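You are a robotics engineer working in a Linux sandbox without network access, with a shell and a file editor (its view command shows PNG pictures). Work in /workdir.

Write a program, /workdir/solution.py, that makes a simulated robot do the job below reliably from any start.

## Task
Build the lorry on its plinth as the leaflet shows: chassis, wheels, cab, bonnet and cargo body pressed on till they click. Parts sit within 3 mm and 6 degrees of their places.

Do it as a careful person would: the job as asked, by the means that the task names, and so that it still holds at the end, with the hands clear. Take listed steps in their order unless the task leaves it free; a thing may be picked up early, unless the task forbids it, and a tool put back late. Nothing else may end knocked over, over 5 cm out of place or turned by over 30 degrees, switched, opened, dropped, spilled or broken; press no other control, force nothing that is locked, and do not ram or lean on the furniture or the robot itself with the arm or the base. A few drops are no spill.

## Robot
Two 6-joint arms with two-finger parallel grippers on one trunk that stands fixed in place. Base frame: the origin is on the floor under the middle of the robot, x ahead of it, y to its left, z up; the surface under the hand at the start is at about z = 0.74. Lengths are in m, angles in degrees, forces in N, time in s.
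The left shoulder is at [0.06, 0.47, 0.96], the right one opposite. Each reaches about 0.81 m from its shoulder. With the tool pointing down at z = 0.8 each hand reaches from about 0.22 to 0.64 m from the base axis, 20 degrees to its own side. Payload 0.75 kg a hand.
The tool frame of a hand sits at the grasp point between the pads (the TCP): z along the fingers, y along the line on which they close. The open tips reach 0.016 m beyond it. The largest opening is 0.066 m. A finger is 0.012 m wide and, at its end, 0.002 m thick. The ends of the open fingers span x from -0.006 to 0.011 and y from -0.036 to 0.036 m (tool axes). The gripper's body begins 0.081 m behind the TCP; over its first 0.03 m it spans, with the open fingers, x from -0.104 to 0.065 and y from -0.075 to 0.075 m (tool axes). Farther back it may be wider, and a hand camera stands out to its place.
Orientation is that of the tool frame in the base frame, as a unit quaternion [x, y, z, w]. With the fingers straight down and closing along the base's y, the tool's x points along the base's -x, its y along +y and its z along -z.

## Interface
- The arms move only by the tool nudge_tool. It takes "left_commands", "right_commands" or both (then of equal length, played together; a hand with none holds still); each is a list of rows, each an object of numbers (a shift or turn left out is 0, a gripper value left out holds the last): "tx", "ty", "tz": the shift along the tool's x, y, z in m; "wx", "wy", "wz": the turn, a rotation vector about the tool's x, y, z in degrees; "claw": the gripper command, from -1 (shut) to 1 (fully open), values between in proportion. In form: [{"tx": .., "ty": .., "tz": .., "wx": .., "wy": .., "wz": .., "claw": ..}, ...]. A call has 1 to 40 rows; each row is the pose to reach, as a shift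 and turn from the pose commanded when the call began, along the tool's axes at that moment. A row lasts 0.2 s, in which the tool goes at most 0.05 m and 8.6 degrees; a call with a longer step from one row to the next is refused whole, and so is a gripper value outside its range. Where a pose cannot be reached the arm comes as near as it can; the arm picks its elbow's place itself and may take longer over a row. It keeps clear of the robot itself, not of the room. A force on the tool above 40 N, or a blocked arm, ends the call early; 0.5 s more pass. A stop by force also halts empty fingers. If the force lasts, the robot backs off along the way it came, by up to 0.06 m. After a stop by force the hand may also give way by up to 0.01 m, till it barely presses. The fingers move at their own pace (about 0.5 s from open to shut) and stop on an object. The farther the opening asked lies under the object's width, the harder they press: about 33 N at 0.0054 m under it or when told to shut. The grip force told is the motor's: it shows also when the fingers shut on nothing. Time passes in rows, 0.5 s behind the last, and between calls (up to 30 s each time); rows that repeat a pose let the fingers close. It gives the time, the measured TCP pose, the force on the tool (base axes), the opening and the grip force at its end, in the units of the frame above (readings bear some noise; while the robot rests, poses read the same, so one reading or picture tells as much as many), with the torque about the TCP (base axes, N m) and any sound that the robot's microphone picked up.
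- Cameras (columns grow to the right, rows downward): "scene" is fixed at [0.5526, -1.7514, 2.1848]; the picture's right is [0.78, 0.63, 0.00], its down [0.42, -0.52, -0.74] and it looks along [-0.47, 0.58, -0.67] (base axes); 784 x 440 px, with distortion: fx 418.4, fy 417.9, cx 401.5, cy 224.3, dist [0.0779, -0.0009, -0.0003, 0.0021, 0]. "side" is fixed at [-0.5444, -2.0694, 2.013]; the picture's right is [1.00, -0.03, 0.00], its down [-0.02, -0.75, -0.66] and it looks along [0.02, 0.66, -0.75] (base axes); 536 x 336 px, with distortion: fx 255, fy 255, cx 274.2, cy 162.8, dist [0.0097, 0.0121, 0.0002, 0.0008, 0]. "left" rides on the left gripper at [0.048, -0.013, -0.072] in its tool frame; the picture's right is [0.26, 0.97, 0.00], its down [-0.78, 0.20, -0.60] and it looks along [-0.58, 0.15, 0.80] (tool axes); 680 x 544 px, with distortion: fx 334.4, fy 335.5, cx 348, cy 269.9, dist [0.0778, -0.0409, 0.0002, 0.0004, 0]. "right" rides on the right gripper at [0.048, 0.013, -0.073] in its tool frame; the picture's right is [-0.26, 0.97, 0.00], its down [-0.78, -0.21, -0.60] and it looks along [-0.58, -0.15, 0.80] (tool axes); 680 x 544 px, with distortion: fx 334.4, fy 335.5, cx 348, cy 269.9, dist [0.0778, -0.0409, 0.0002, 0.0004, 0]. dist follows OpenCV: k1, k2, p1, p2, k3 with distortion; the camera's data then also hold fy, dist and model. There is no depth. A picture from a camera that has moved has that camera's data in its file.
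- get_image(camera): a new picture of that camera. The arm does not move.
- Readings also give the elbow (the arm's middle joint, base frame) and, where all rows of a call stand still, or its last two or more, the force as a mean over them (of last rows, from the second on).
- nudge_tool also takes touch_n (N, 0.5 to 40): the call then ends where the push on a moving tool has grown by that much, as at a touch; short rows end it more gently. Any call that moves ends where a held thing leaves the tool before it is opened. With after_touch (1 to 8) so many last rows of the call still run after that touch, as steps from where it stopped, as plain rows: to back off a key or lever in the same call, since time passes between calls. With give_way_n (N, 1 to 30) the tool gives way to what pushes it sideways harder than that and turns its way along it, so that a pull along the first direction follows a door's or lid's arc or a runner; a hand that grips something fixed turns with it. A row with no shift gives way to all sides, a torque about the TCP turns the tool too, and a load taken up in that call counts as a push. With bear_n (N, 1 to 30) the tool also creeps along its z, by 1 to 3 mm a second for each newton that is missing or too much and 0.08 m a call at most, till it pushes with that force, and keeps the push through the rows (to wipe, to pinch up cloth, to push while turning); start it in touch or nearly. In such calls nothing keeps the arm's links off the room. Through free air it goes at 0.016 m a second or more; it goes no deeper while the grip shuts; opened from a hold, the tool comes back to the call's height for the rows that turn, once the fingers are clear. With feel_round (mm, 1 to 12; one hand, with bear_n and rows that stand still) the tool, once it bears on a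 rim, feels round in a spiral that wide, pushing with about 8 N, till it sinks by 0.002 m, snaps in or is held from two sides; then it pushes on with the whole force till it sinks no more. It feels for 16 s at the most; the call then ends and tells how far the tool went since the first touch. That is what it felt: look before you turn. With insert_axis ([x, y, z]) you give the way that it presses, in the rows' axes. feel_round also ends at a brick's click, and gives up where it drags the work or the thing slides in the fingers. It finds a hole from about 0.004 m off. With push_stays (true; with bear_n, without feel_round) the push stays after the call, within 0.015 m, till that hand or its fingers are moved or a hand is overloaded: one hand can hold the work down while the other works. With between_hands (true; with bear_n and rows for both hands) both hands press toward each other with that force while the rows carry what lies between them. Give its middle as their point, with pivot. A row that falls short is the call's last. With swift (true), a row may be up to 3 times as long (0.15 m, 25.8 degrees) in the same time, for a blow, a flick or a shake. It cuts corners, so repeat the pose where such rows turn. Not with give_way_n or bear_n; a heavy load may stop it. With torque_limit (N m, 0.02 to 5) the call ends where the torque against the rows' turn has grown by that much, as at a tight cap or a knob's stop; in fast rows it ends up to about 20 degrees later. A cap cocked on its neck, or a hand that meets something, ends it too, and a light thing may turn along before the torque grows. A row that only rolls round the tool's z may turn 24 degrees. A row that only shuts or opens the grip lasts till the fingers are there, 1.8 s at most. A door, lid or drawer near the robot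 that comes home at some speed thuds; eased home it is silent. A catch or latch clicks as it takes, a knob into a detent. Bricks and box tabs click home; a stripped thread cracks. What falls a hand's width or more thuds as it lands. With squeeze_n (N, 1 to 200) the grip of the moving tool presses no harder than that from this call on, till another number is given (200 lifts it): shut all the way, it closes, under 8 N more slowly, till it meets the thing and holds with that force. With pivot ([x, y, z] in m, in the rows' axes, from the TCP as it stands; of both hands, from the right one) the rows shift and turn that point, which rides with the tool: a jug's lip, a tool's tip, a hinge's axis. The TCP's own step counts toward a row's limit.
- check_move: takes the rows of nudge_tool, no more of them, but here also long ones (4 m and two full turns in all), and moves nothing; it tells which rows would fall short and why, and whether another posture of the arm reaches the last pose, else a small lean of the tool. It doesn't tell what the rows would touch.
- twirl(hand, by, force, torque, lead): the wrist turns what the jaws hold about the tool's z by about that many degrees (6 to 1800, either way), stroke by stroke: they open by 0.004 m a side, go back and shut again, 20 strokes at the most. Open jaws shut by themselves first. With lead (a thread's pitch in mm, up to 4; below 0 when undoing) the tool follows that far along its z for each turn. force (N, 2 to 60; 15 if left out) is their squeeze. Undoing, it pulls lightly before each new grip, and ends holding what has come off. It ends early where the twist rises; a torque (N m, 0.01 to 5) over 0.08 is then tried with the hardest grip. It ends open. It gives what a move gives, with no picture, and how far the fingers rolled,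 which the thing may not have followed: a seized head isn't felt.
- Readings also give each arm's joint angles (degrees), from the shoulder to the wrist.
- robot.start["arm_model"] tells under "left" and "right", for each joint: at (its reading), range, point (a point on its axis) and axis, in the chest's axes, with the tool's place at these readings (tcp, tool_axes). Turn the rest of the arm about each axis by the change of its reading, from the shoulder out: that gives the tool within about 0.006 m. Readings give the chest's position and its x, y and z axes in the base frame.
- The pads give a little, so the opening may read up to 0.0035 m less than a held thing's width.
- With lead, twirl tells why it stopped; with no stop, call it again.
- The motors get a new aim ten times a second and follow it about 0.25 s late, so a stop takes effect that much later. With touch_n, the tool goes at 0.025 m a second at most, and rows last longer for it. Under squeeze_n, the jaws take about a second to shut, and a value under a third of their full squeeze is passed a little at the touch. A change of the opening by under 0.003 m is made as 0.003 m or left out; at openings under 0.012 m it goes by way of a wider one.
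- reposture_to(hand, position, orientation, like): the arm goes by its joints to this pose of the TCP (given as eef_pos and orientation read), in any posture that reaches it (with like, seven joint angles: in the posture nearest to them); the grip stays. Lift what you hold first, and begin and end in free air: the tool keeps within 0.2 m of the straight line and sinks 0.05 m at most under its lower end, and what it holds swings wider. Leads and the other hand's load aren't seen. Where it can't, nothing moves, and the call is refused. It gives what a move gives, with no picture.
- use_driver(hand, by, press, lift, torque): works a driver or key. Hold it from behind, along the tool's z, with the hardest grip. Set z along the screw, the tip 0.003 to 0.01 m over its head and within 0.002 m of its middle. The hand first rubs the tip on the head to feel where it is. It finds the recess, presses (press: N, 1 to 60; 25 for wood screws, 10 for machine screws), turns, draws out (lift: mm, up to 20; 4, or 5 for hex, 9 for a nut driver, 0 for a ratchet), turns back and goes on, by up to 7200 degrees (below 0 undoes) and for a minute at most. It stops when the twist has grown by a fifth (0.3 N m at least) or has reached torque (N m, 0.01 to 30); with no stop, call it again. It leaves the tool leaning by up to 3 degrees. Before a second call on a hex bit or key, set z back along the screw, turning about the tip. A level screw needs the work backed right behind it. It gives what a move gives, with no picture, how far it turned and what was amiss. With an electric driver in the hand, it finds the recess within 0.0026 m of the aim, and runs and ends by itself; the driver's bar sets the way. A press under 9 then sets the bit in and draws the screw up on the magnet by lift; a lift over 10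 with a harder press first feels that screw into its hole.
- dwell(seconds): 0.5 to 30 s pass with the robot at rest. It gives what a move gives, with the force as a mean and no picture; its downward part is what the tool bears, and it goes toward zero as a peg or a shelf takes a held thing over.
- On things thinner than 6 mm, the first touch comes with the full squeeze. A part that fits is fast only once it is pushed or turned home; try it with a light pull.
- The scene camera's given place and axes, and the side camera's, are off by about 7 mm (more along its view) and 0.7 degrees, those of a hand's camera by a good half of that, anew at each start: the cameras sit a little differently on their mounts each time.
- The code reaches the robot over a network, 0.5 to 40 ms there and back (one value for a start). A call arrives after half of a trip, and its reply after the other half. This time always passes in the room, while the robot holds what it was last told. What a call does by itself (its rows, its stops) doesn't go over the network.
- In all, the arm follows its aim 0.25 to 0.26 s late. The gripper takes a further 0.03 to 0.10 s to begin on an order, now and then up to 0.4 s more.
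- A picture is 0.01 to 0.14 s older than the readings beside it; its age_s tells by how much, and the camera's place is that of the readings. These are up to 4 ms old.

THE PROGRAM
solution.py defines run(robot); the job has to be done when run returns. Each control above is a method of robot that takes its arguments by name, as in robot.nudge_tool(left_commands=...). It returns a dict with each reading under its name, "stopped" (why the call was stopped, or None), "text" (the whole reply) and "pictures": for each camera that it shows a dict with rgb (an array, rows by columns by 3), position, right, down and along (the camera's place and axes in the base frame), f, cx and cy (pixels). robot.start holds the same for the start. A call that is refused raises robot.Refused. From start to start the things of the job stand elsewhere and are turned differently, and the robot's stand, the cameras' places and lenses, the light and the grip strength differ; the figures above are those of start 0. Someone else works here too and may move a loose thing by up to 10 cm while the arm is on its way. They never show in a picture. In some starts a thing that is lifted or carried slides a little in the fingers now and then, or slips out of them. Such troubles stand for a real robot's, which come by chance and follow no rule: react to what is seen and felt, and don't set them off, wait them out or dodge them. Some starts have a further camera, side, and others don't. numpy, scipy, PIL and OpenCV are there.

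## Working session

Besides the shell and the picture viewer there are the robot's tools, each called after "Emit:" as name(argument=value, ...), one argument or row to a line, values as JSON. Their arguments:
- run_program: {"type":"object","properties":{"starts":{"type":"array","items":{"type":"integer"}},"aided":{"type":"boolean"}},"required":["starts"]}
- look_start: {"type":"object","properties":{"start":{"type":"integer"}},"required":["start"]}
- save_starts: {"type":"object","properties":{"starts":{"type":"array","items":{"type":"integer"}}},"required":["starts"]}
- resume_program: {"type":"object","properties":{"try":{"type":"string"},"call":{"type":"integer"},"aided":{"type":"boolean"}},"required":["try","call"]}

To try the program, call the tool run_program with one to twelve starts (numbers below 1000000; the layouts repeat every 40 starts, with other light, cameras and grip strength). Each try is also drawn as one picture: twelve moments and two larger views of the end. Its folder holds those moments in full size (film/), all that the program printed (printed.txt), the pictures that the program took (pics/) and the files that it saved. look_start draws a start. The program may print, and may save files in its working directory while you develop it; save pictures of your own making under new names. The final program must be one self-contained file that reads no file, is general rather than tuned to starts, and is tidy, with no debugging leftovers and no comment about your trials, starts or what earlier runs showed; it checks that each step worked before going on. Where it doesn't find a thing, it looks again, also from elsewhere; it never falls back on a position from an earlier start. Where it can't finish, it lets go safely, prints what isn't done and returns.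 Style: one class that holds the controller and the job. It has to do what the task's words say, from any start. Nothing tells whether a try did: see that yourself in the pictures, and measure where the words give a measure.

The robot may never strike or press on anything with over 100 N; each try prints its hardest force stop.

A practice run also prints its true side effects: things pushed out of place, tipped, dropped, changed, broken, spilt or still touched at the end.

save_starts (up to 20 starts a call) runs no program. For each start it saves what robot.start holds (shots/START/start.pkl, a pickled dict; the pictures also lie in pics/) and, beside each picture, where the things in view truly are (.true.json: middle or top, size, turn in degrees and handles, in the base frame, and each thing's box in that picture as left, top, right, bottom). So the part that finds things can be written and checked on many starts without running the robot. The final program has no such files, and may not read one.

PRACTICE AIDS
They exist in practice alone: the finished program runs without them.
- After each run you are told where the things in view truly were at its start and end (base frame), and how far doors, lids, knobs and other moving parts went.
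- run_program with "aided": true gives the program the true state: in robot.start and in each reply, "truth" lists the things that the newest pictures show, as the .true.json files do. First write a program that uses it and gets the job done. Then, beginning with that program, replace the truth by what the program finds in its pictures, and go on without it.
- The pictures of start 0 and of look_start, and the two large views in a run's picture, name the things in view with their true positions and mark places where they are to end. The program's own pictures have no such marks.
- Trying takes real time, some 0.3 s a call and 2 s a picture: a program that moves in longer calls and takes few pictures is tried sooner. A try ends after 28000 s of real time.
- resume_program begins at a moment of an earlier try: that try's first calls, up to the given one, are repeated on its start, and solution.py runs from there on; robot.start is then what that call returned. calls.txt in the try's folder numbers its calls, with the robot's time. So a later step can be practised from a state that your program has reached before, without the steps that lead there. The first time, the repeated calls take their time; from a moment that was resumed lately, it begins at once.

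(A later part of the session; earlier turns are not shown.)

View /tmp/last.png

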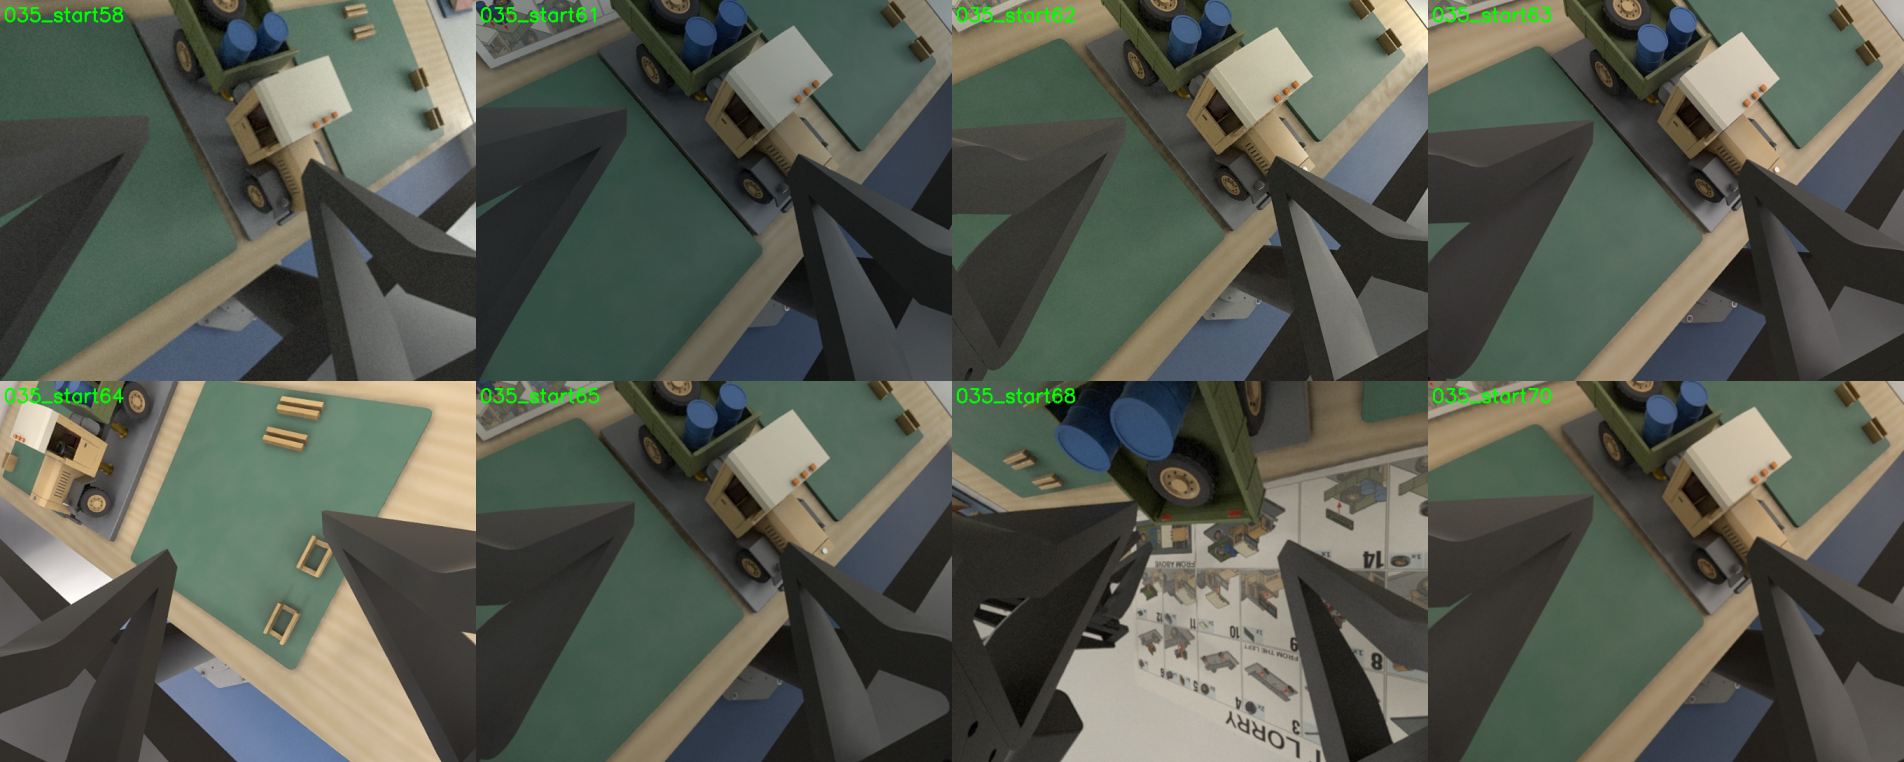

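```bash
cd /workdir && awk '/10 seat: result/{f=1} f{print} /11 seat: result/{exit}' runs/035_start62/log.txt | cut -c1-230 | head -90
```

```text
 1283 10 seat: result [0.5 0.7 1.1] score 0.53 click False 
        truth: est-true rel. plinth [-0.7 -0.3  0.6] tilt 0 (plinth [-2.5 -2.2  0.5])
  #998 nudge_ r n25 [  88.4  344.7 -368.6] F[ 1.4 -0.3  0.6] w63.9 g0 
  #999 nudge_ l n2 [0. 0. 0.] F[-0.2  1.  -0.6] w65.8 g0 
  #1000 nudge_ l n35 [ -54.3 -463.5    2.6] F[ 0.3 -0.2  0.1] w65.8 g0 
  look [177] tool [0.3 0.1 0.3] plinth [ 0.  0. -0.] left:0.65/668 tank:0.57/209
  #1003 nudge_ l n9 [-6.  10.9 -0.4] F[-0.8  0.  -0.4] w65.8 g0 
  look [178] tool [-0.  -0.3  0. ] plinth [-0.  0.  0.] left:0.62/680 plin:0.59/372 tank:0.62/113
  #1006 nudge_ l n12 [-60.2 -21.3  16.5] F[-0.8  0.7 -0.6] w65.8 g0 
  look [179] tool [-0.   0.5 -0. ] plinth [-0.  0.  0.] left:0.72/412
 1308 11 seat: judge seat found True sure True at [322.2 515.9 751.8] up [-10.   0.   1.] | 2179(c2183 s0.51 n722) 1492(c1805 s0.45 n620) 1173(c1396 s0.43 n554) 1145(c1402 s0.43 n553) 
 1308 11 seat: plan left 8.8 regrasp True hands 0 [-9.6  0.  37.6] [ 0. 90.  0.]
  #1009 nudge_ l n2 [0. 0. 0.] F[-0.4  1.1  0. ] w48.8 g0 
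  #1010 nudge_ l n37 [ 36.2 -17.3  52.1] F[-0.9 -0.5  0. ] w48.8 g0 
  look [180] tool [-0.7  0.1  0.5] plinth [ 0. -0.  0.] left:0.68/105 seat:0.53/301
  #1013 nudge_ l n5 [ 0.9 -0.4 24. ] F[-0.6  1.  -1. ] w48.8 g0 
  look [181] tool [ 0.  -0.1 -0.2] plinth [-0. -0.  0.] left:0.64/102 seat:0.50/362
  #1016 nudge_ l n4 [ 0.3  0.3 19.8] F[-2.4  0.4  0.6] w48.8 g0 
  look [182] tool [-0.  -0.5 -0.2] plinth [-0.  0.  0.] left:0.65/88 seat:0.50/381
  #1019 nudge_ l n2 [0. 0. 0.] F[-1.7 -0.6 -0.2] w0.0 g26 
  #1020 nudge_ l n2 [0. 0. 0.] F[-1.8  0.5 -0.2] w32.0 g0 
 1334 11 seat: SETBACK RuntimeError('the fingers missed the seat') 
    at attempt><lambda>>fit>take>seize>clasp>fail
  #1022 nudge_ l n10 [ -1.4   0.3 -44.9] F[ 2.1  0.1 -0.3] w32.0 g0 
  #1023 nudge_ l n21 [  37.5   20.6 -223.9] F[ 0.4 -0.1 -0.6] w32.0 g0 
  #1024 nudge_ l n2 [0. 0. 0.] F[-1.2  0.5 -1. ] w66.0 g0 
  #1025 nudge_ l n9 [ 14.6  48.3 196. ] F[ 0.6 -0.2 -0.8] w66.0 g0 
  look [183] tool [0.6 0.1 0.1] plinth [ 0.  0. -0.] left:0.65/676 tank:0.57/210
  #1028 nudge_ l n9 [-5.6 10.6  0.1] F[-0.9  0.4 -0.8] w66.0 g0 
  look [184] tool [0.1 0.2 0. ] plinth [ 0.  0. -0.] left:0.62/679 plin:0.62/380 tank:0.61/113
  #1031 nudge_ l n24 [-35.2 -35.7  10.5] F[-0.9  0.5  0.1] w66.0 g0 
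  look [185] tool [0.1 0.1 0.1] plinth [-0.  0.  0.] left:0.68/379
 1358 11 seat: judge seat found True sure True at [322.  515.9 751.9] up [-10.   0.   1.] | 2231(c2202 s0.52 n734) 1606(c1795 s0.46 n613) 1188(c1409 s0.43 n555) 1064(c1362 s0.42 n554) 
 1358 11 seat: plan left 8.7 regrasp True hands 0 [-9.6 -0.  30.4] [127.3   0.  127.3]
  #1034 nudge_ l n2 [0. 0. 0.] F[-0.3 -1.   0.9] w48.1 g0 
  #1035 nudge_ l n28 [ -4.6 -30.1  37.7] F[-2.4 -0.4  0.2] w48.1 g0 
  look [186] tool [-0.2  0.3  0.2] plinth [ 0.  0. -0.] left:0.60/501 seat:0.58/309
  #1038 nudge_ l n5 [-2.2 -0.3 22.5] F[-1.6 -0.7 -1.3] w48.1 g0 
  #1039 nudge_ l n3 [ 0.   0.1 -0. ] F[ 0.5  0.1 -0.1] w48.1 g0 
  #1040 nudge_ l n3 [ 0.  -0.1 -0. ] F[-0.8 -0.5 -1.2] w48.1 g0 
  look [187] tool [-0.1  0.4 -0.1] plinth [ 0. -0. -0.] left:0.59/539 seat:0.57/361
  #1043 nudge_ l n4 [-0.4 -0.5 19.8] F[-0.7  0.1 -1. ] w48.1 g0 
  look [188] tool [-0.1  0.5 -0.3] plinth [ 0.  0. -0.] left:0.58/589 seat:0.55/390
  #1046 nudge_ l n2 [0. 0. 0.] F[-0.9 -0.6 -0.6] w0.0 g24 
  #1047 nudge_ l n2 [0. 0. 0.] F[ 1.4  0.4 -1. ] w32.0 g0 
 1385 11 seat: SETBACK RuntimeError('the fingers missed the seat') 
    at attempt><lambda>>fit>take>seize>clasp>fail
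  #1049 nudge_ l n10 [  1.    0.7 -44.9] F[ 0.2  0.3 -1. ] w32.0 g0 
  #1050 nudge_ l n14 [  -2.7  -23.8 -225.4] F[ 0.1 -0.9  0.4] w32.0 g0 
  #1051 nudge_ l n2 [0. 0. 0.] F[ 0.   0.6 -0.1] w66.0 g0 
  #1052 nudge_ l n9 [ 16.   48.8 195.6] F[0.  0.1 1.1] w66.0 g0 
  look [189] tool [0.2 0.  0.1] plinth [ 0.  0. -0.] left:0.66/666 tank:0.58/209
  #1055 nudge_ l n9 [-5.7 10.7  0.2] F[-1.3  0.  -1.1] w66.0 g0 
  look [190] tool [-0.2 -0.   0.1] plinth [-0.  0. -0.] left:0.62/680 plin:0.62/378 tank:0.61/113
  #1058 nudge_ l n24 [-34.9 -35.9  10.4] F[-1.   0.7  0.3] w66.0 g0 
  look [191] tool [-0.1  0.1  0.2] plinth [-0.  0.  0.] left:0.69/376
 1407 11 seat: judge seat found True sure True at [322.1 515.9 752.7] up [-10.   0.   1.] | 2252(c2193 s0.52 n730) 1489(c1790 s0.43 n646) 1212(c1413 s0.44 n551) 1080(c1349 s0.43 n552) 
 1407 11 seat: plan left 9.1 regrasp True hands 0 [-7.3 -0.  26.1] [100.    0.  149.7]
  #1061 nudge_ l n2 [0. 0. 0.] F[-0.5  0.9 -0.8] w48.1 g0 
  #1062 nudge_ l n27 [ 11.3 -10.   37.7] F[ 0.2  0.  -0.6] w48.1 g0 
  look [192] tool [0.  0.2 0.1] plinth [ 0. -0.  0.] left:0.63/568 seat:0.58/287
  #1065 nudge_ l n4 [ 0.8 -1.1 23.8] F[ 0.2 -0.1  0.4] w48.1 g0 
  look [193] tool [-0.3 -0.  -0. ] plinth [-0. -0. -0.] left:0.60/566 seat:0.60/340
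  #1068 nudge_ l n4 [ 0.3 -0.6 19.9] F[ 0.2  0.8 -0.4] w48.1 g0 
  look [194] tool [-0.3  0.5 -0.1] plinth [ 0. -0. -0.] left:0.60/517 seat:0.56/364
  #1071 nudge_ l n2 [0. 0. 0.] F[-0.6  0.9 -0.1] w20.9 g33 
  #1072 nudge_ l n5 [ 14.5   1.  -28.9] F[-0.9  0.4 -1. ] w20.9 g33 
  #1073 nudge_ l n27 [-195.2   26.7  -85.2] F[-0.2  1.  -0.3] w20.9 g33 
  look [195] tool [0.5 0.1 0.2] plinth [-0.  0.  0.] hand [-2.2 -0.   0.7  0.3  3.4 -0.6] left:0.65/79 seat:0.55/291
  #1076 nudge_ l n4 [-2.2 -0.9  9.3] F[-1.6  0.5  1.4] w20.9 g34 
  #1077 nudge_ l n3 [ 0.  -0.2 -0.1] F[ 0.1  0.  -0.1] w20.9 g33 
  creep e0 n19 (left/aside/press) 4.0/1.8/0 3.8/1.5/-0 3.6/1.1/-1 2.9/0.2/0 2.7/0.2/2 2.6/0.2/4 2.6/0.1/5 2.5/0.2/6 2.3/0.3/7 2.3/0.7/7 2.2/0.8/0 2.1/0.9/-0 2.1/1.0/0 2.0/1.1/-1 2.0/1.2/-1 1.9/1.2/-1 1.6/1.2/-1 1.6/1.2/-1 1.5/1.2/
  #1098 nudge_ l n2 [0. 0. 0.] F[-0.9  0.5 -1.1] w36.8 g0 
  #1099 nudge_ l n6 [ -1.1  -4.5 -54.3] F[ 3.5 -0.2 -0.9] w36.8 g0 
  look [196] tool [-0.6  0.4 -0.2] plinth [-0.  0. -0.] left:0.78/321 seat:0.59/297
 1459 11 seat: plan left 3.5 regrasp False hands 0 [-8.6 -0.  39.9] [166.3   0.   68.9]
  #1102 nudge_ l n2 [0. 0. 0.] F[-1.   0.1 -0.7] w47.8 g0 
  #1103 nudge_ l n18 [54.8 -9.  23.2] F[-2.   1.   0.1] w47.8 g0 
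  look [197] tool [-0.  -0.7 -0.3] plinth [ 0.  0. -0.] left:0.74/315 seat:0.60/266
  #1106 nudge_ l n5 [ 4.6  0.4 24.6] F[-0.7  0.8  0. ] w47.8 g0 
  look [198] tool [-0.3 -0.2 -0. ] plinth [0. 0. 0.] left:0.79/235 seat:0.59/307
  #1109 nudge_ l n4 [ 0.2  0.1 21.1] F[-0.7 -0.3  0.7] w47.8 g0 
  look [199] tool [ 0.1 -0.4 -0. ] plinth [ 0.  0. -0.] left:0.77/157 seat:0.60/331
  #1112 nudge_ l n2 [0. 0. 0.] F[-1.4  1.3  0.1] w24.6 g33 
  #1113 nudge_ l n5 [-20.5  -0.  -21. ] F[ 1.5  0.2 -1.1] w24.6 g33 
  #1114 nudge_ l n40 [  26.   -38.6 -280.9] F[ 2.  -3.9 -0.4] w24.6 g33 
  #1115 nudge_ l n7 [-52.3   5.1  27.8] F[ 2.3 -2.4  1.3] w24.6 g33 
  look [200] tool [-0.1  0.3 -0.3] plinth [ 0.4 -0.4 -0.1] hand [-0.2 -0.7  0.1 -0.4 -0.1 -0.4] left:0.51/132 righ:0.63/221 plin:0.59/1790 stee:0.34/132 seat:0.61/271 roof:0.68/190 carg:0.55/219 drum:0.58/130
  #1118 nudge_ r n2 [0. 0. 0.] F[-0.1 -0.4  0.4] w63.9 g0 
  #1119 nudge_ r n20 [-81.1 490.  129.9] F[-3.4 -3.3 -0.5] w63.9 g0 
```

```bash
cd /workdir && awk '/8 bonnet: result/{f=1} f{print} /9 steering: plan/{exit}' runs/035_start68/log.txt | cut -c1-260 | grep -v "^  #"; grep "judge steering" runs/035_start68/log.txt | cut -c1-260; cat src/f_find.py
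```

```text
  960 8 bonnet: result [0.3 0.1 0.6] score 0.60 click True 
        truth: est-true rel. plinth [ 0.1 -0.4 -0.4] tilt 0 (plinth [ 3.8 -0.6  0.4])
  look [137] tool [ 0.1  0.4 -0.5] plinth [-0.  0.  0.] left:0.27/583 righ:0.29/79 plin:0.56/1167 seat:0.68/114 seat:0.53/111 roof:0.63/44 tank:0.61/171 carg:0.36/195
  look [138] tool [0.3 0.1 0.1] plinth [ 0. -0.  0.] left:0.18/471 plin:0.59/348 seat:0.60/46
  look [139] tool [-0.2 -0.3  0.1] plinth [ 0. -0.  0.] left:0.13/238
  985 9 steering: judge steering found False sure False at [150.5 383.1 862.6] up [ -0. -10.   1.] | 163(c835 s0.16 n529) 150(c692 s0.18 n579) 148(c801 s0.16 n575) 121(c797 s0.15 n627) 
  look [140] tool [ 0.3  0.1 -0.2] plinth [ 0. -0. -0.] left:0.16/593 plin:0.33/162 chas:0.45/73 seat:0.53/181
  look [141] tool [1.  0.1 0.3] plinth [ 0. -0. -0.] left:0.39/336 plin:0.60/295
  look [142] tool [-0.2 -0.5  0.4] plinth [-0.  0.  0.] left:0.17/178
 1011 9 steering: judge steering found False sure False at [151.7 385.6 850.4] up [-8.  3.  6.] | 220(c958 s0.18 n642) 218(c1091 s0.16 n632) 210(c1094 s0.16 n640) 206(c948 s0.17 n580) 
  look [143] tool [-0.   0.3 -0.1] plinth [ 0.1 -0.  -0. ] left:0.69/539 righ:0.52/108 plin:0.55/1722 whee:0.44/87 whee:0.44/152 seat:0.56/139 seat:0.51/117 roof:0.69/117 tank:0.59/170 carg:0.56/240 drum:0.68/84
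  look [144] tool [-0.2 -0.2 -0.3] plinth [ 0. -0. -0.] left:0.75/303 plin:0.56/789 whee:0.43/200
  look [145] tool [0.  0.5 0.1] plinth [ 0. -0. -0.] left:0.63/425 plin:0.63/1501 seat:0.64/96
 1049 9 steering: judge steering found False sure False at [163.3 257.4 918.8] up [ 2. -8.  5.] | 151(c409 s0.23 n255) 133(c323 s0.26 n259) 101(c337 s0.21 n216) 90(c401 s0.17 n194) 
  look [146] tool [-0.  0. -0.] plinth [-0.  0.  0.] left:0.10/206 righ:0.19/71 plin:0.24/107 carg:0.25/105
  look [147] tool [-0.  -0.1 -0.1] plinth [ 0. -0.  0.] left:0.11/176 plin:0.49/264
  look [148] tool [-0.  -0.2  0.1] plinth [ 0. -0. -0.] left:0.15/230 seat:0.48/64
 1070 9 steering: judge steering found False sure False at [135.9 290.2 874. ] up [-7. -7.  1.] | 261(c1202 s0.16 n598) 254(c1129 s0.17 n666) 179(c1047 s0.15 n691) 163(c1020 s0.15 n680) 
  look [149] tool [ 0.1 -1.4  0.4] plinth [ 0. -0. -0.] left:0.53/70 righ:0.68/439 plin:0.62/837 wind:0.67/86 roof:0.74/149 tank:0.61/44 carg:0.71/330 drum:0.66/97 drum:0.64/108 whee:0.76/235 tail:0.66/86
  look [150] tool [-1.   0.8  0.3] plinth [ 0.  0. -0.] left:0.69/186 righ:0.73/679 plin:0.65/1360 seat:0.57/58 seat:0.56/61 wind:0.64/152 roof:0.74/151 carg:0.70/272 drum:0.68/93 drum:0.69/140 whee:0.71/225 tail:0.65/97
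  look [151] tool [0.7 0.7 0.2] plinth [0. 0. 0.] righ:0.64/474 plin:0.63/764 wind:0.66/60 roof:0.71/252 carg:0.60/350 drum:0.73/100 drum:0.70/112 whee:0.68/194 tail:0.59/97
 1113 9 steering: judge steering found False sure False at [ 192.2 -215.8  899.4] up [-1. -7. -7.] | 44(c289 s0.15 n233) 1(c263 s0.12 n332) 0(c0 s0.00 n0) -3(c281 s0.14 n495) 
  look [152] tool [-0.2 -0.1 -0.3] plinth [ 0. -0. -0.] left:0.61/50 righ:0.52/561 plin:0.61/1692 wind:0.65/101 roof:0.70/69 carg:0.62/553 drum:0.68/93 drum:0.66/128 whee:0.68/301 tail:0.65/68
  look [153] tool [ 0.4 -0.4 -0.2] plinth [-0. -0.  0.] left:0.65/162 righ:0.65/366 plin:0.61/945 seat:0.53/42 seat:0.55/48 roof:0.74/189 tank:0.54/60 carg:0.67/579 drum:0.62/51 whee:0.63/281 tail:0.64/94
  look [154] tool [ 0.3 -0.1 -0.6] plinth [-0. -0. -0.] righ:0.70/338 carg:0.65/649 whee:0.70/311
 1133 9 steering: judge steering found False sure False at [ 164.7 -239.5  897. ] up [-7. -7. -1.] | 216(c990 s0.17 n669) 184(c1008 s0.16 n679) 127(c952 s0.14 n647) 118(c832 s0.16 n804) 
  look [155] tool [-0.6 -0.2  0.1] plinth [-0.  0.  0.] left:0.68/223 righ:0.54/283 plin:0.61/1709 wind:0.66/99 roof:0.71/148 carg:0.57/66 drum:0.68/93 drum:0.68/76 tail:0.58/67
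  look [156] tool [ 0.1 -0.4 -0.4] plinth [-0. -0.  0.] left:0.84/244 righ:0.57/359 plin:0.58/1815 whee:0.43/106 roof:0.74/145 carg:0.55/330 drum:0.66/43 whee:0.62/86
  look [157] tool [0.2 1.1 0.5] plinth [-0. -0.  0.] left:0.71/276 righ:0.74/139 plin:0.61/1817 roof:0.73/124 carg:0.65/508 drum:0.63/114
 1175 9 steering: judge steering found False sure False at [160.  -92.5 749.4] up [ -2. -10.   1.] | 10(c122 s0.18 n233) 8(c111 s0.17 n207) 4(c64 s0.19 n160) 2(c193 s0.15 n318) 
  look [158] tool [ 0.1 -0.3 -1.2] plinth [0. 0. 0.] left:0.61/268 righ:0.62/376 plin:0.55/1510 wind:0.66/178 roof:0.71/157 carg:0.62/652 drum:0.64/72 tail:0.65/127
  look [159] tool [ 0.1 -0.  -0. ] plinth [ 0. -0.  0.] left:0.66/232 righ:0.71/117 plin:0.58/1429 seat:0.54/58 seat:0.55/60 roof:0.70/121 tank:0.53/76 carg:0.69/364 drum:0.65/145
  look [160] tool [ 0.8  0.6 -0.7] plinth [ 0. -0.  0.] righ:0.64/321 plin:0.65/892 carg:0.61/404 whee:0.71/260
 1204 9 steering: judge steering found False sure False at [149.4 -58.  959.4] up [-6. -6.  6.] | 232(c1301 s0.14 n641) 118(c891 s0.15 n725) 107(c889 s0.14 n756) 87(c1001 s0.13 n838) 
 1204 9 steering: SETBACK RuntimeError('the steering is nowhere to be seen') 
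    at attempt><lambda>>fit>locate>fail
  look [161] tool [ 0.1 -0.4 -1.3] plinth [0. 0. 0.] left:0.18/137 righ:0.48/377 plin:0.47/657 roof:0.66/161 tank:0.56/41 carg:0.50/569 drum:0.66/101 tail:0.68/91
  look [162] tool [-0.1  0.5 -0.3] plinth [-0.  0.  0.] left:0.41/199 righ:0.10/150 plin:0.59/782 seat:0.56/48 seat:0.52/55 roof:0.67/129 tank:0.50/72 carg:0.63/676 drum:0.66/110
  look [163] tool [ 0.   0.1 -0.5] plinth [0. 0. 0.] righ:0.59/352 plin:0.60/109 carg:0.61/498 whee:0.73/195
 1237 9 steering: judge steering found False sure False at [ 142.4 -123.5  875.5] up [-7. -7. -2.] | 80(c758 s0.12 n410) 75(c720 s0.13 n518) 54(c691 s0.12 n514) 44(c755 s0.11 n550) 
  look [164] tool [-0.2 -0.1 -1.1] plinth [ 0.  0. -0.] left:0.32/73 righ:0.41/376 plin:0.57/1014 wind:0.66/150 roof:0.70/169 carg:0.60/461 whee:0.53/282 tail:0.66/130
  look [165] tool [0.1 0.5 0.1] plinth [-0.  0. -0.] left:0.40/199 righ:0.12/149 plin:0.58/909 seat:0.56/48 seat:0.51/55 roof:0.69/138 tank:0.48/72 carg:0.63/713 drum:0.67/112
  look [166] tool [ 0.2 -0.6  0.8] plinth [ 0.  0. -0.] righ:0.68/371 plin:0.42/95 carg:0.66/332 whee:0.75/223
 1258 9 steering: judge steering found False sure False at [ 137.7 -166.4  900.3] up [  2. -10.  -1.] | 191(c1379 s0.12 n556) 130(c1255 s0.12 n782) 115(c997 s0.13 n669) 113(c1407 s0.10 n682) 
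  look [167] tool [-0.4  0.2 -0.2] plinth [-0.  0.  0.] left:0.75/400 plin:0.57/624 whee:0.37/148 seat:0.54/119 seat:0.58/146 tank:0.58/77
  look [168] tool [ 0.4 -0.6  0.1] plinth [ 0.1 -0.  -0. ] left:0.70/425 righ:0.61/209 plin:0.57/1006 seat:0.64/165 wind:0.52/64 roof:0.65/69 tank:0.67/104 carg:0.50/83 drum:0.64/46 tail:0.53/41
  look [169] tool [-1.   1.1  0.8] plinth [-0.  0. -0.] left:0.73/464 plin:0.58/1177 seat:0.52/67 seat:0.55/98 tank:0.58/73
 1298 9 steering: judge steering found True sure False at [353.5 497.8 759.9] up [ 0. -0. 10.] | 139(c74 s0.52 n300) 25(c56 s0.28 n218) 13(c60 s0.24 n206) 10(c176 s0.14 n225) 
  look [170] tool [-0.3 -0.4  0.1] plinth [-0. -0. -0.] left:0.61/451 seat:0.65/210 seat:0.63/102 tank:0.65/194
  look [171] tool [-0.4  0.2  0.1] plinth [ 0. -0. -0.] left:0.58/837 plin:0.52/1183 whee:0.39/163 seat:0.49/216 seat:0.62/177
  look [172] tool [-0.1  0.4 -0.2] plinth [ 0.  0. -0.] left:0.67/570 seat:0.62/191 seat:0.45/243
 1321 9 steering: judge steering found True sure True at [353.6 498.3 759.8] up [-0.  0. 10.] | 597(c573 s0.46 n673) 0(c0 s0.00 n0) -20(c0 s0.16 n150) -63(c2 s0.15 n456) 
 1321 9 steering: plan left 1.4 regrasp False hands 0 [ 3.6  0.  47.5] [  0. 180.   0.]
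   95 survey: judge steering found False sure False at [165.7 324.6 749.4] up [ -2. -10.   1.] | 10(c138 s0.16 n221) 8(c150 s0.15 n237) -3(c128 s0.14 n233) -3(c140 s0.14 n237) 
  985 9 steering: judge steering found False sure False at [150.5 383.1 862.6] up [ -0. -10.   1.] | 163(c835 s0.16 n529) 150(c692 s0.18 n579) 148(c801 s0.16 n575) 121(c797 s0.15 n627) 
 1011 9 steering: judge steering found False sure False at [151.7 385.6 850.4] up [-8.  3.  6.] | 220(c958 s0.18 n642) 218(c1091 s0.16 n632) 210(c1094 s0.16 n640) 206(c948 s0.17 n580) 
 1049 9 steering: judge steering found False sure False at [163.3 257.4 918.8] up [ 2. -8.  5.] | 151(c409 s0.23 n255) 133(c323 s0.26 n259) 101(c337 s0.21 n216) 90(c401 s0.17 n194) 
 1070 9 steering: judge steering found False sure False at [135.9 290.2 874. ] up [-7. -7.  1.] | 261(c1202 s0.16 n598) 254(c1129 s0.17 n666) 179(c1047 s0.15 n691) 163(c1020 s0.15 n680) 
 1113 9 steering: judge steering found False sure False at [ 192.2 -215.8  899.4] up [-1. -7. -7.] | 44(c289 s0.15 n233) 1(c263 s0.12 n332) 0(c0 s0.00 n0) -3(c281 s0.14 n495) 
 1133 9 steering: judge steering found False sure False at [ 164.7 -239.5  897. ] up [-7. -7. -1.] | 216(c990 s0.17 n669) 184(c1008 s0.16 n679) 127(c952 s0.14 n647) 118(c832 s0.16 n804) 
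 1175 9 steering: judge steering found False sure False at [160.  -92.5 749.4] up [ -2. -10.   1.] | 10(c122 s0.18 n233) 8(c111 s0.17 n207) 4(c64 s0.19 n160) 2(c193 s0.15 n318) 
 1204 9 steering: judge steering found False sure False at [149.4 -58.  959.4] up [-6. -6.  6.] | 232(c1301 s0.14 n641) 118(c891 s0.15 n725) 107(c889 s0.14 n756) 87(c1001 s0.13 n838) 
 1237 9 steering: judge steering found False sure False at [ 142.4 -123.5  875.5] up [-7. -7. -2.] | 80(c758 s0.12 n410) 75(c720 s0.13 n518) 54(c691 s0.12 n514) 44(c755 s0.11 n550) 
 1258 9 steering: judge steering found False sure False at [ 137.7 -166.4  900.3] up [  2. -10.  -1.] | 191(c1379 s0.12 n556) 130(c1255 s0.12 n782) 115(c997 s0.13 n669) 113(c1407 s0.10 n682) 
 1298 9 steering: judge steering found True sure False at [353.5 497.8 759.9] up [ 0. -0. 10.] | 139(c74 s0.52 n300) 25(c56 s0.28 n218) 13(c60 s0.24 n206) 10(c176 s0.14 n225) 
 1321 9 steering: judge steering found True sure True at [353.6 498.3 759.8] up [-0.  0. 10.] | 597(c573 s0.46 n673) 0(c0 s0.00 n0) -20(c0 s0.16 n150) -63(c2 s0.15 n456) 

    # ------------------------------------------------------------ finding things

    def match_slab(self, view, body, paint, around, radius):
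        """The place near a point where a flat rectangular body covers the most of its colour in a view."""
        cell, half = 0.005, np.linalg.norm(body.form.high[:2]) + 0.005
        count, inner = 2 * int((half + radius) / cell) + 1, 2 * int(half / cell) + 1
        ground = (pixel_grid((0, 0), (count, count), 1) - count // 2) * cell + around[:2]
        points = apply(inverse(self.camera(view)), np.c_[ground, np.full(len(ground), TABLE + 0.01)])
        uv = pixels(view, points)
        seen = sample(view.tones, uv.reshape(count, count, 2)).reshape(-1, 3)
        hit = cast(self.scene(view)[0][:4], np.zeros(3), unit(points))
        chroma = np.linalg.norm((seen - view.cast - TONES[PAINTS.index(paint)])[:, 1:], axis=1)
        votes = np.clip((0.16 - chroma) * 20, -1, 1) * (usable(view, uv) & (hit.item < 0) & (points[:, 2] > 0.05))
        best = None
        for yaw in np.arange(-12, 13, 1.5):
            local = np.abs((pixel_grid((0, 0), (inner, inner), 1) - inner // 2) * cell @ turn(Z, yaw)[:2, :2])
            beyond = (local - body.form.high[:2]).max(1)
            template = np.where(beyond < 0, 0.3 + (beyond > -0.025), -1.0 * (beyond < 0.02))
            scores = cv2.matchTemplate(np.float32(votes).reshape(count, -1), np.float32(template).reshape(inner, -1),
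                                       cv2.TM_CCORR)
            _, score, _, at = cv2.minMaxLoc(scores)
            if best is None or score > best[0]:
                best = score, pose(np.r_[around[:2] + (np.array(at) - len(scores) // 2) * cell, TABLE], turn(Z, yaw))
        return best[1]

    def refit(self, views, schedule):
        """Calibrates the views' arms afresh on the mats and the plinth."""
        cameras = [self.camera(view) for view in views]
        for view, camera in zip(views, cameras):
            k = slice(view.arm.slot, view.arm.slot + 24)
            view.arm.calibration[:], self.covariance[k], self.covariance[:, k] = 0, 0, 0
            self.covariance[k, k] = np.diag(CALIBRATION ** 2)
            view.error = gap(self.tool(view.arm, view.q), camera @ inverse(view.arm.mount))
        for body in self.bodies:
            self.doubt(body, (40, 40, 0.1), (0.02, 0.02, 5))
        self.adjust(views, schedule)

    def find_mat(self, arm):
        """Looks at an arm's mat from several sides, which also shows how far the arm's readings are off."""
        mat, views, mirror = self.add_body(arm.name + ' mat'), [], np.array([1, arm.side, 1])
        target = np.array([0.44, 0.06 + 0.28 * arm.side, TABLE])
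        for offset, along, distance, turned in MAT_VIEWS:
            if not self.face(arm, target + offset * mirror, sights_along(along * mirror, distance), turned):
                raise RuntimeError('no place to look from')
            view, = self.look([arm])
            place = self.match_slab(view, mat, 'mat', target, 0.16 if not views else 0.07 if len(views) < 3 else 0.02)
            if not views:
                mat.T, mat.found = place, True
            tool = self.tool(arm, view.q)
            view.error = gap(tool, mat.T @ inverse(place) @ tool) * (len(views) < 3)
            views.append(view)
            if len(views) <= 3:
                self.refit(views, WIDEST_FIT)
            target = mat.T[:3, 3]
            for _, T in self.furniture if arm is self.left else ():
                T[:2, 3] = target[:2]
        self.refit(views, WIDE_FIT)
        self.mats.append(mat)
        self.park(arm)
        return views

    def survey(self):
        """Finds the mats, the plinth and the parts."""
        self.bodies, self.mats, self.covariance = [], [], self.covariance[:48, :48]
        self.make_way(None)
        views = self.find_mat(self.left)
        self.mats[0].found = False
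        views += self.find_mat(self.right)
        self.mats[0].found = True
        self.plinth = self.add_body('plinth')
        between = (self.mats[0].T + self.mats[1].T)[:3, 3] / 2
        self.plinth.T = self.match_slab(views[len(MAT_VIEWS) - 1], self.plinth, 'slate', between, 0.05)
        self.plinth.found = True
        self.refit(views, WIDEST_FIT)
        self.find_parts(views)
        for body in self.bodies:
            body.home = body.T
            body.sure |= body.kind not in PINCHES

    def ground(self, places):
        """The height of the table, mat or plinth at each of many places."""
        height = np.full(len(places), TABLE)
        for slab in self.mats + [self.plinth]:
            over = (np.abs((places[:, :2] - slab.T[:2, 3]) @ slab.T[:2, :2]) < slab.form.high[:2]).all(1)
            height[over] = TABLE + slab.form.highs[0, 2]
        return height

    def mask(self, view, body=None):
        """Notes where a view shows bare backdrop, or strikes one more body out of that."""
        rays = sight(view, pixel_grid((0, 0), view.size, 2))
        items, owners = self.scene(view)
        if body:
            view.open &= cast([item for item, owner in zip(items, owners) if owner is body], np.zeros(3), rays).item < 0
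            return
        furniture = [(form, inverse(self.camera(view)) @ T) for form, T in self.furniture[1:]]
        hit = cast(items + furniture, np.zeros(3), rays)
        fixed = [self.table[0]] + [body.form for body in self.mats + [self.plinth]]
        view.open = np.isin(hit.item, [k for k, ((form, _), owner) in enumerate(zip(items, owners))
                                       if any(form is other for other in fixed) or getattr(owner, 'fitted', False)])
        view.backdrop = np.maximum(plausibility(view, hit.paint, 1.7) + 0.8, -2.6)

    def guesses(self, body, looks, places, askew):
        """The likeliest ways in which a part lies at one of the places, flat or askew on top of other things."""
        form, random, count = body.form, np.random.default_rng(0), 12000 * (1 + askew)
        turns, heights = map(np.array, zip(*form.rests))
        leans = int(form.size < LARGE and not askew)

        def poses(g):
            """Middles and turns for rows of x, y, yaw, rest, leaning on a slab's edge, height and two tilts."""
            rest, arm = g[:, 3].astype(int), 0.3 * form.size * g[:, 4:5]
            levels = np.array([self.ground(g[:, :2] + arm * way) for way in ((0, 1), (0, -1), (-1, 0), (1, 0))])
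            tilts = (levels[::2] - levels[1::2]).T * 2 / form.size + g[:, 6:]
            turned = Rotation.from_rotvec(np.c_[tilts, np.zeros(len(g))]).as_matrix() @ about(Z, g[:, 2]) @ turns[rest]
            return np.c_[g[:, :2], levels.mean(0) + heights[rest] + np.abs(g[:, 5])], turned

        points = np.c_[places, self.ground(places) + 0.012 + 0.03 * askew]
        hints = [sample(cv2.blur(maps.max(0), (5, 5)), pixels(view, apply(inverse(camera), points))[:, None] / 2)
                 for view, maps, camera in looks]
        odds = np.mean(hints, 0).ravel() ** 2 + 1e-4
        spread = np.r_[form.size, form.size, 110, 0, 0, askew * np.array([0.08, 1.5, 1.5])]
        g = np.c_[places[random.choice(len(places), count, p=odds / odds.sum())], random.uniform(0, 360, count),
                  random.integers(0, len(turns), count), random.integers(0, 1 + leans, count),
                  random.normal(size=(count, 3)) * askew * [0.05, 0.2, 0.2]]
        for detail, keep, jitter in SIFTINGS[:2] * askew + SIFTINGS + [(150, 5 + 3 * leans, 0)]:
            middles, turned = poses(g)
            merits = sum(support(*look, form, middles, turned, detail) for look in looks) * (1 + 0.12 * (g[:, 3] == 0))
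            order = np.argsort(-merits)
            g = g[order[distinct(body.kind, form.size, middles[order], turned[order], keep)]]
            if jitter:
                g = np.vstack([g, np.c_[g[:, :4], leans - g[:, 4], g[:, 5:]]]
                              + [g + random.normal(size=g.shape) * spread * jitter for _ in range(30)])
        return [pose(middle, R) @ pose(-centre(form)) for middle, R in zip(*poses(g))]

    def rate(self, body, looks, T, askew):
        """Fits a part from a guessed pose, and rates the result by its colours and edges."""
        body.parent, body.T, body.found, large = None, T, True, body.form.size > LARGE
        if large and not askew:
            self.doubt(body, (6, 6, 0.1), (0.05, 0.05, 6))
        else:
            self.doubt(body, (4, 4, 2 + 2 * askew), (5, 5, 8))
        self.adjust([look[0] for look in looks], WIDE_FIT if large or askew else FINE_FIT, only=body)
        colours = sum(coverage(view, maps, body.form, inverse(camera) @ body.T) for view, maps, camera in looks) / 12
        rating = max(colours, 0) * min(body.score / 0.55, 1) + (body.score - 0.3) * body.seen
        return Record(rating=rating * (1 + 0.02 * body.T[2, 2] - 0.05 * askew), colours=colours, score=body.score,
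                      seen=body.seen, T=body.T)

    def identify(self, body, views, places=None, poses=(), askew=False):
        """Finds how a part lies, at one of the places or near some poses; returns the ratings of all distinct ways."""
        form, looks = body.form, [(view, evidence(view, body.form), self.camera(view)) for view in views]
        fits = [self.rate(body, looks, T, askew) for T in poses]
        for loosely in range(1 + askew) if places is not None else ():
            fits += [self.rate(body, looks, T, loosely) for T in self.guesses(body, looks, places, loosely)]
        if places is not None:
            best = max(fits, key=lambda fit: fit.rating).T
            middle, variants = apply(best, centre(form)), best[:3, :3] @ QUARTER_TURNS
            restful = (variants[:, 2] @ np.array([R[2] for R, _ in form.rests]).T).max(1)
            variants = variants[restful >= min(0.85, restful.max() - 0.1)]
            colours = sum(support(*look, form, np.tile(middle, (len(variants), 1)), variants) for look in looks)
            likely = [k for k in np.argsort(-colours) if colours[k] > 0.6 * colours.max() or variants[k, 2, 2] > 0.85]
            turns = np.concatenate([[best[:3, :3]], variants[likely]])
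            for k in distinct(body.kind, form.size, np.zeros((len(turns), 3)), turns, 8)[1:]:
                fits.append(self.rate(body, looks, pose(middle, turns[k]) @ pose(-centre(form)), askew))
        fits.sort(key=lambda fit: -fit.rating)
        poses = np.array([fit.T @ pose(centre(form)) for fit in fits])
        body.T, body.score, body.seen = fits[0].T, fits[0].score, fits[0].seen
        self.doubt(body, (2, 2, 1.5), (3, 3, 4))
        return [fits[k] for k in distinct(body.kind, form.size, poses[:, :3, 3], poses[:, :3, :3], 4)]

    def places(self, around, radius):
        """Points on the table near a place."""
        grid = pixel_grid(around[:2] - radius, around[:2] + radius, 0.004)
        return grid[np.abs(grid[:, 0] - self.table[1][0, 3]) < 0.195]

    def judge(self, body, fits, margin):
        """Keeps a part as found if its best fit is good, and as sure if no other comes near."""
        body.found = fits[0].score > 0.35 and fits[0].colours > 0
        body.sure = body.found and (len(fits) == 1 or fits[1].rating < margin * fits[0].rating)

    def find_parts(self, views):
        """Finds the parts of the leaflet's steps on and around the mats, the large ones first."""
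        self.parts = [self.add_body(kind) for kind, *_ in STEPS]
        for view in views:
            self.mask(view)
        for index in FINDING_ORDER:
            body, side = self.parts[index], int(index in ON_RIGHT_MAT)
            mat, own = self.mats[side], [view for view in views if view.arm is self.arms[side]]
            if index in STANDS:
                place, angle = STANDS[index]
                fits = self.identify(body, own, poses=[mat.T @ pose(np.array(place) / 1000, turn(X, angle))])
            else:
                fits = self.identify(body, own, self.places(mat.T[:3, 3], 0.26))
            self.judge(body, fits, 0.88)
            body.sure &= body.kind != 'drum' or body.T[2, 2] > 0.9
            for view in views:
                self.mask(view, body)

    def free_arm(self, spot):
        """The nearer empty hand, opened, with the other one out of its way."""
        arm = self.left if spot[1] > 0 else self.right
        arm = self.other(arm) if arm.held else arm
        self.park(self.other(arm))
        self.open_freely(arm, FULL_OPENING)
        return arm

    def look_round(self, spot, distance):
        """Views of a spot from three sides."""
        arm, views = self.free_arm(spot), []
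        for along, turned in SPOT_VIEWS:
            if self.face(arm, spot, sights_along(np.array(along) * [1, arm.side, 1], distance), turned):
                views += self.observe([arm], WIDE_FIT)
                self.mask(views[-1])
        return views or self.fail('no place to look from')

    def check_ends(self, body, views):
        """Turns a drum's pose end for end unless its dark hole shows in the bottom rather than in the top."""
        arm, votes, circle = self.free_arm(self.middle(body)), 0, about(Z, np.arange(0, 360, 30)) @ X
        sights = [way for sign in (1, -1) for way in sights_along(sign * 0.9 * body.T[:3, 2] - Z, 0.15)]
        if abs(body.T[2, 2]) < 0.8 and self.face(arm, self.middle(body), sights):
            views = views + self.observe([arm])
        for view in views:
            T = inverse(self.camera(view)) @ body.T
            for level, sign in ((0, 1), (body.form.high[2], -1)):
                points = apply(T, np.vstack([circle * 0.002, circle * 0.007]) + Z * level)
                facing, uv = sign * unit(points[0]) @ T[:3, 2], pixels(view, points)
                free = cast(self.scene(view)[0], np.zeros(3), unit(points)).t > np.linalg.norm(points, axis=1) - 0.002
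                if facing > 0.25 and free.all() and usable(view, uv).all():
                    middle, rim = np.median(sample(view.tones, uv)[:, 0].reshape(2, -1), 1)
                    votes += sign * facing * (rim - middle - 0.12)
        self.note(f'ends {votes:.2f}')  # dev
        if votes < 0:
            body.T = body.T @ pose(Z * body.form.high[2], turn(X, 180))

    def locate(self, body):
        """Looks for a part where it was last, then all over the table, and makes sure of it from close by."""
        self.attach(body, None)
        last = np.r_[self.middle(body)[:2], TABLE + 0.02]
        for spot, radius in [(last, 0.14)] + [(slab.T[:3, 3], 0.28) for slab in self.mats + [self.plinth]]:
            nearby = 0.02
            if not body.found:
                views = self.look_round(spot, 0.2 + 0.7 * radius)
                fits = self.identify(body, views, self.places(spot, radius), [body.T], True)
                self.judge(body, fits, 0)
                hint = max(fits, key=lambda fit: fit.colours)
                if not body.found and hint.colours > 1000 * body.form.size:
                    body.T, body.found, nearby = hint.T, True, 0.04
            if body.found:
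                spot, body.hidden = self.middle(body), True
                try:
                    views = self.look_round(spot, 0.13 + 0.6 * body.form.size)
                finally:
                    body.hidden = False
                self.judge(body, self.identify(body, views, self.places(spot, nearby), [body.T], True), np.inf)
            if body.sure:
                return self.check_ends(body, views) if body.kind == 'drum' else None
        self.fail('the ' + body.kind + ' is nowhere to be seen')
```

```bash
cd /workdir && cat dev/ov.py; python3 dev/ov.py 035_start68 137 138 140 143 144 145
```

```text
import sys, cv2, numpy as np
# ov.py folder k1 k2 ... -> /tmp/ov.png
f=sys.argv[1]; ims=[cv2.imread(f'/workdir/runs/{f}/ov{int(k):03d}.jpg') for k in sys.argv[2:]]
while len(ims)%2 and len(ims)>1: ims.append(ims[0]*0)
cv2.imwrite('/tmp/ov.png', np.vstack([np.hstack(ims[i:i+2]) for i in range(0,len(ims),2)]))
```

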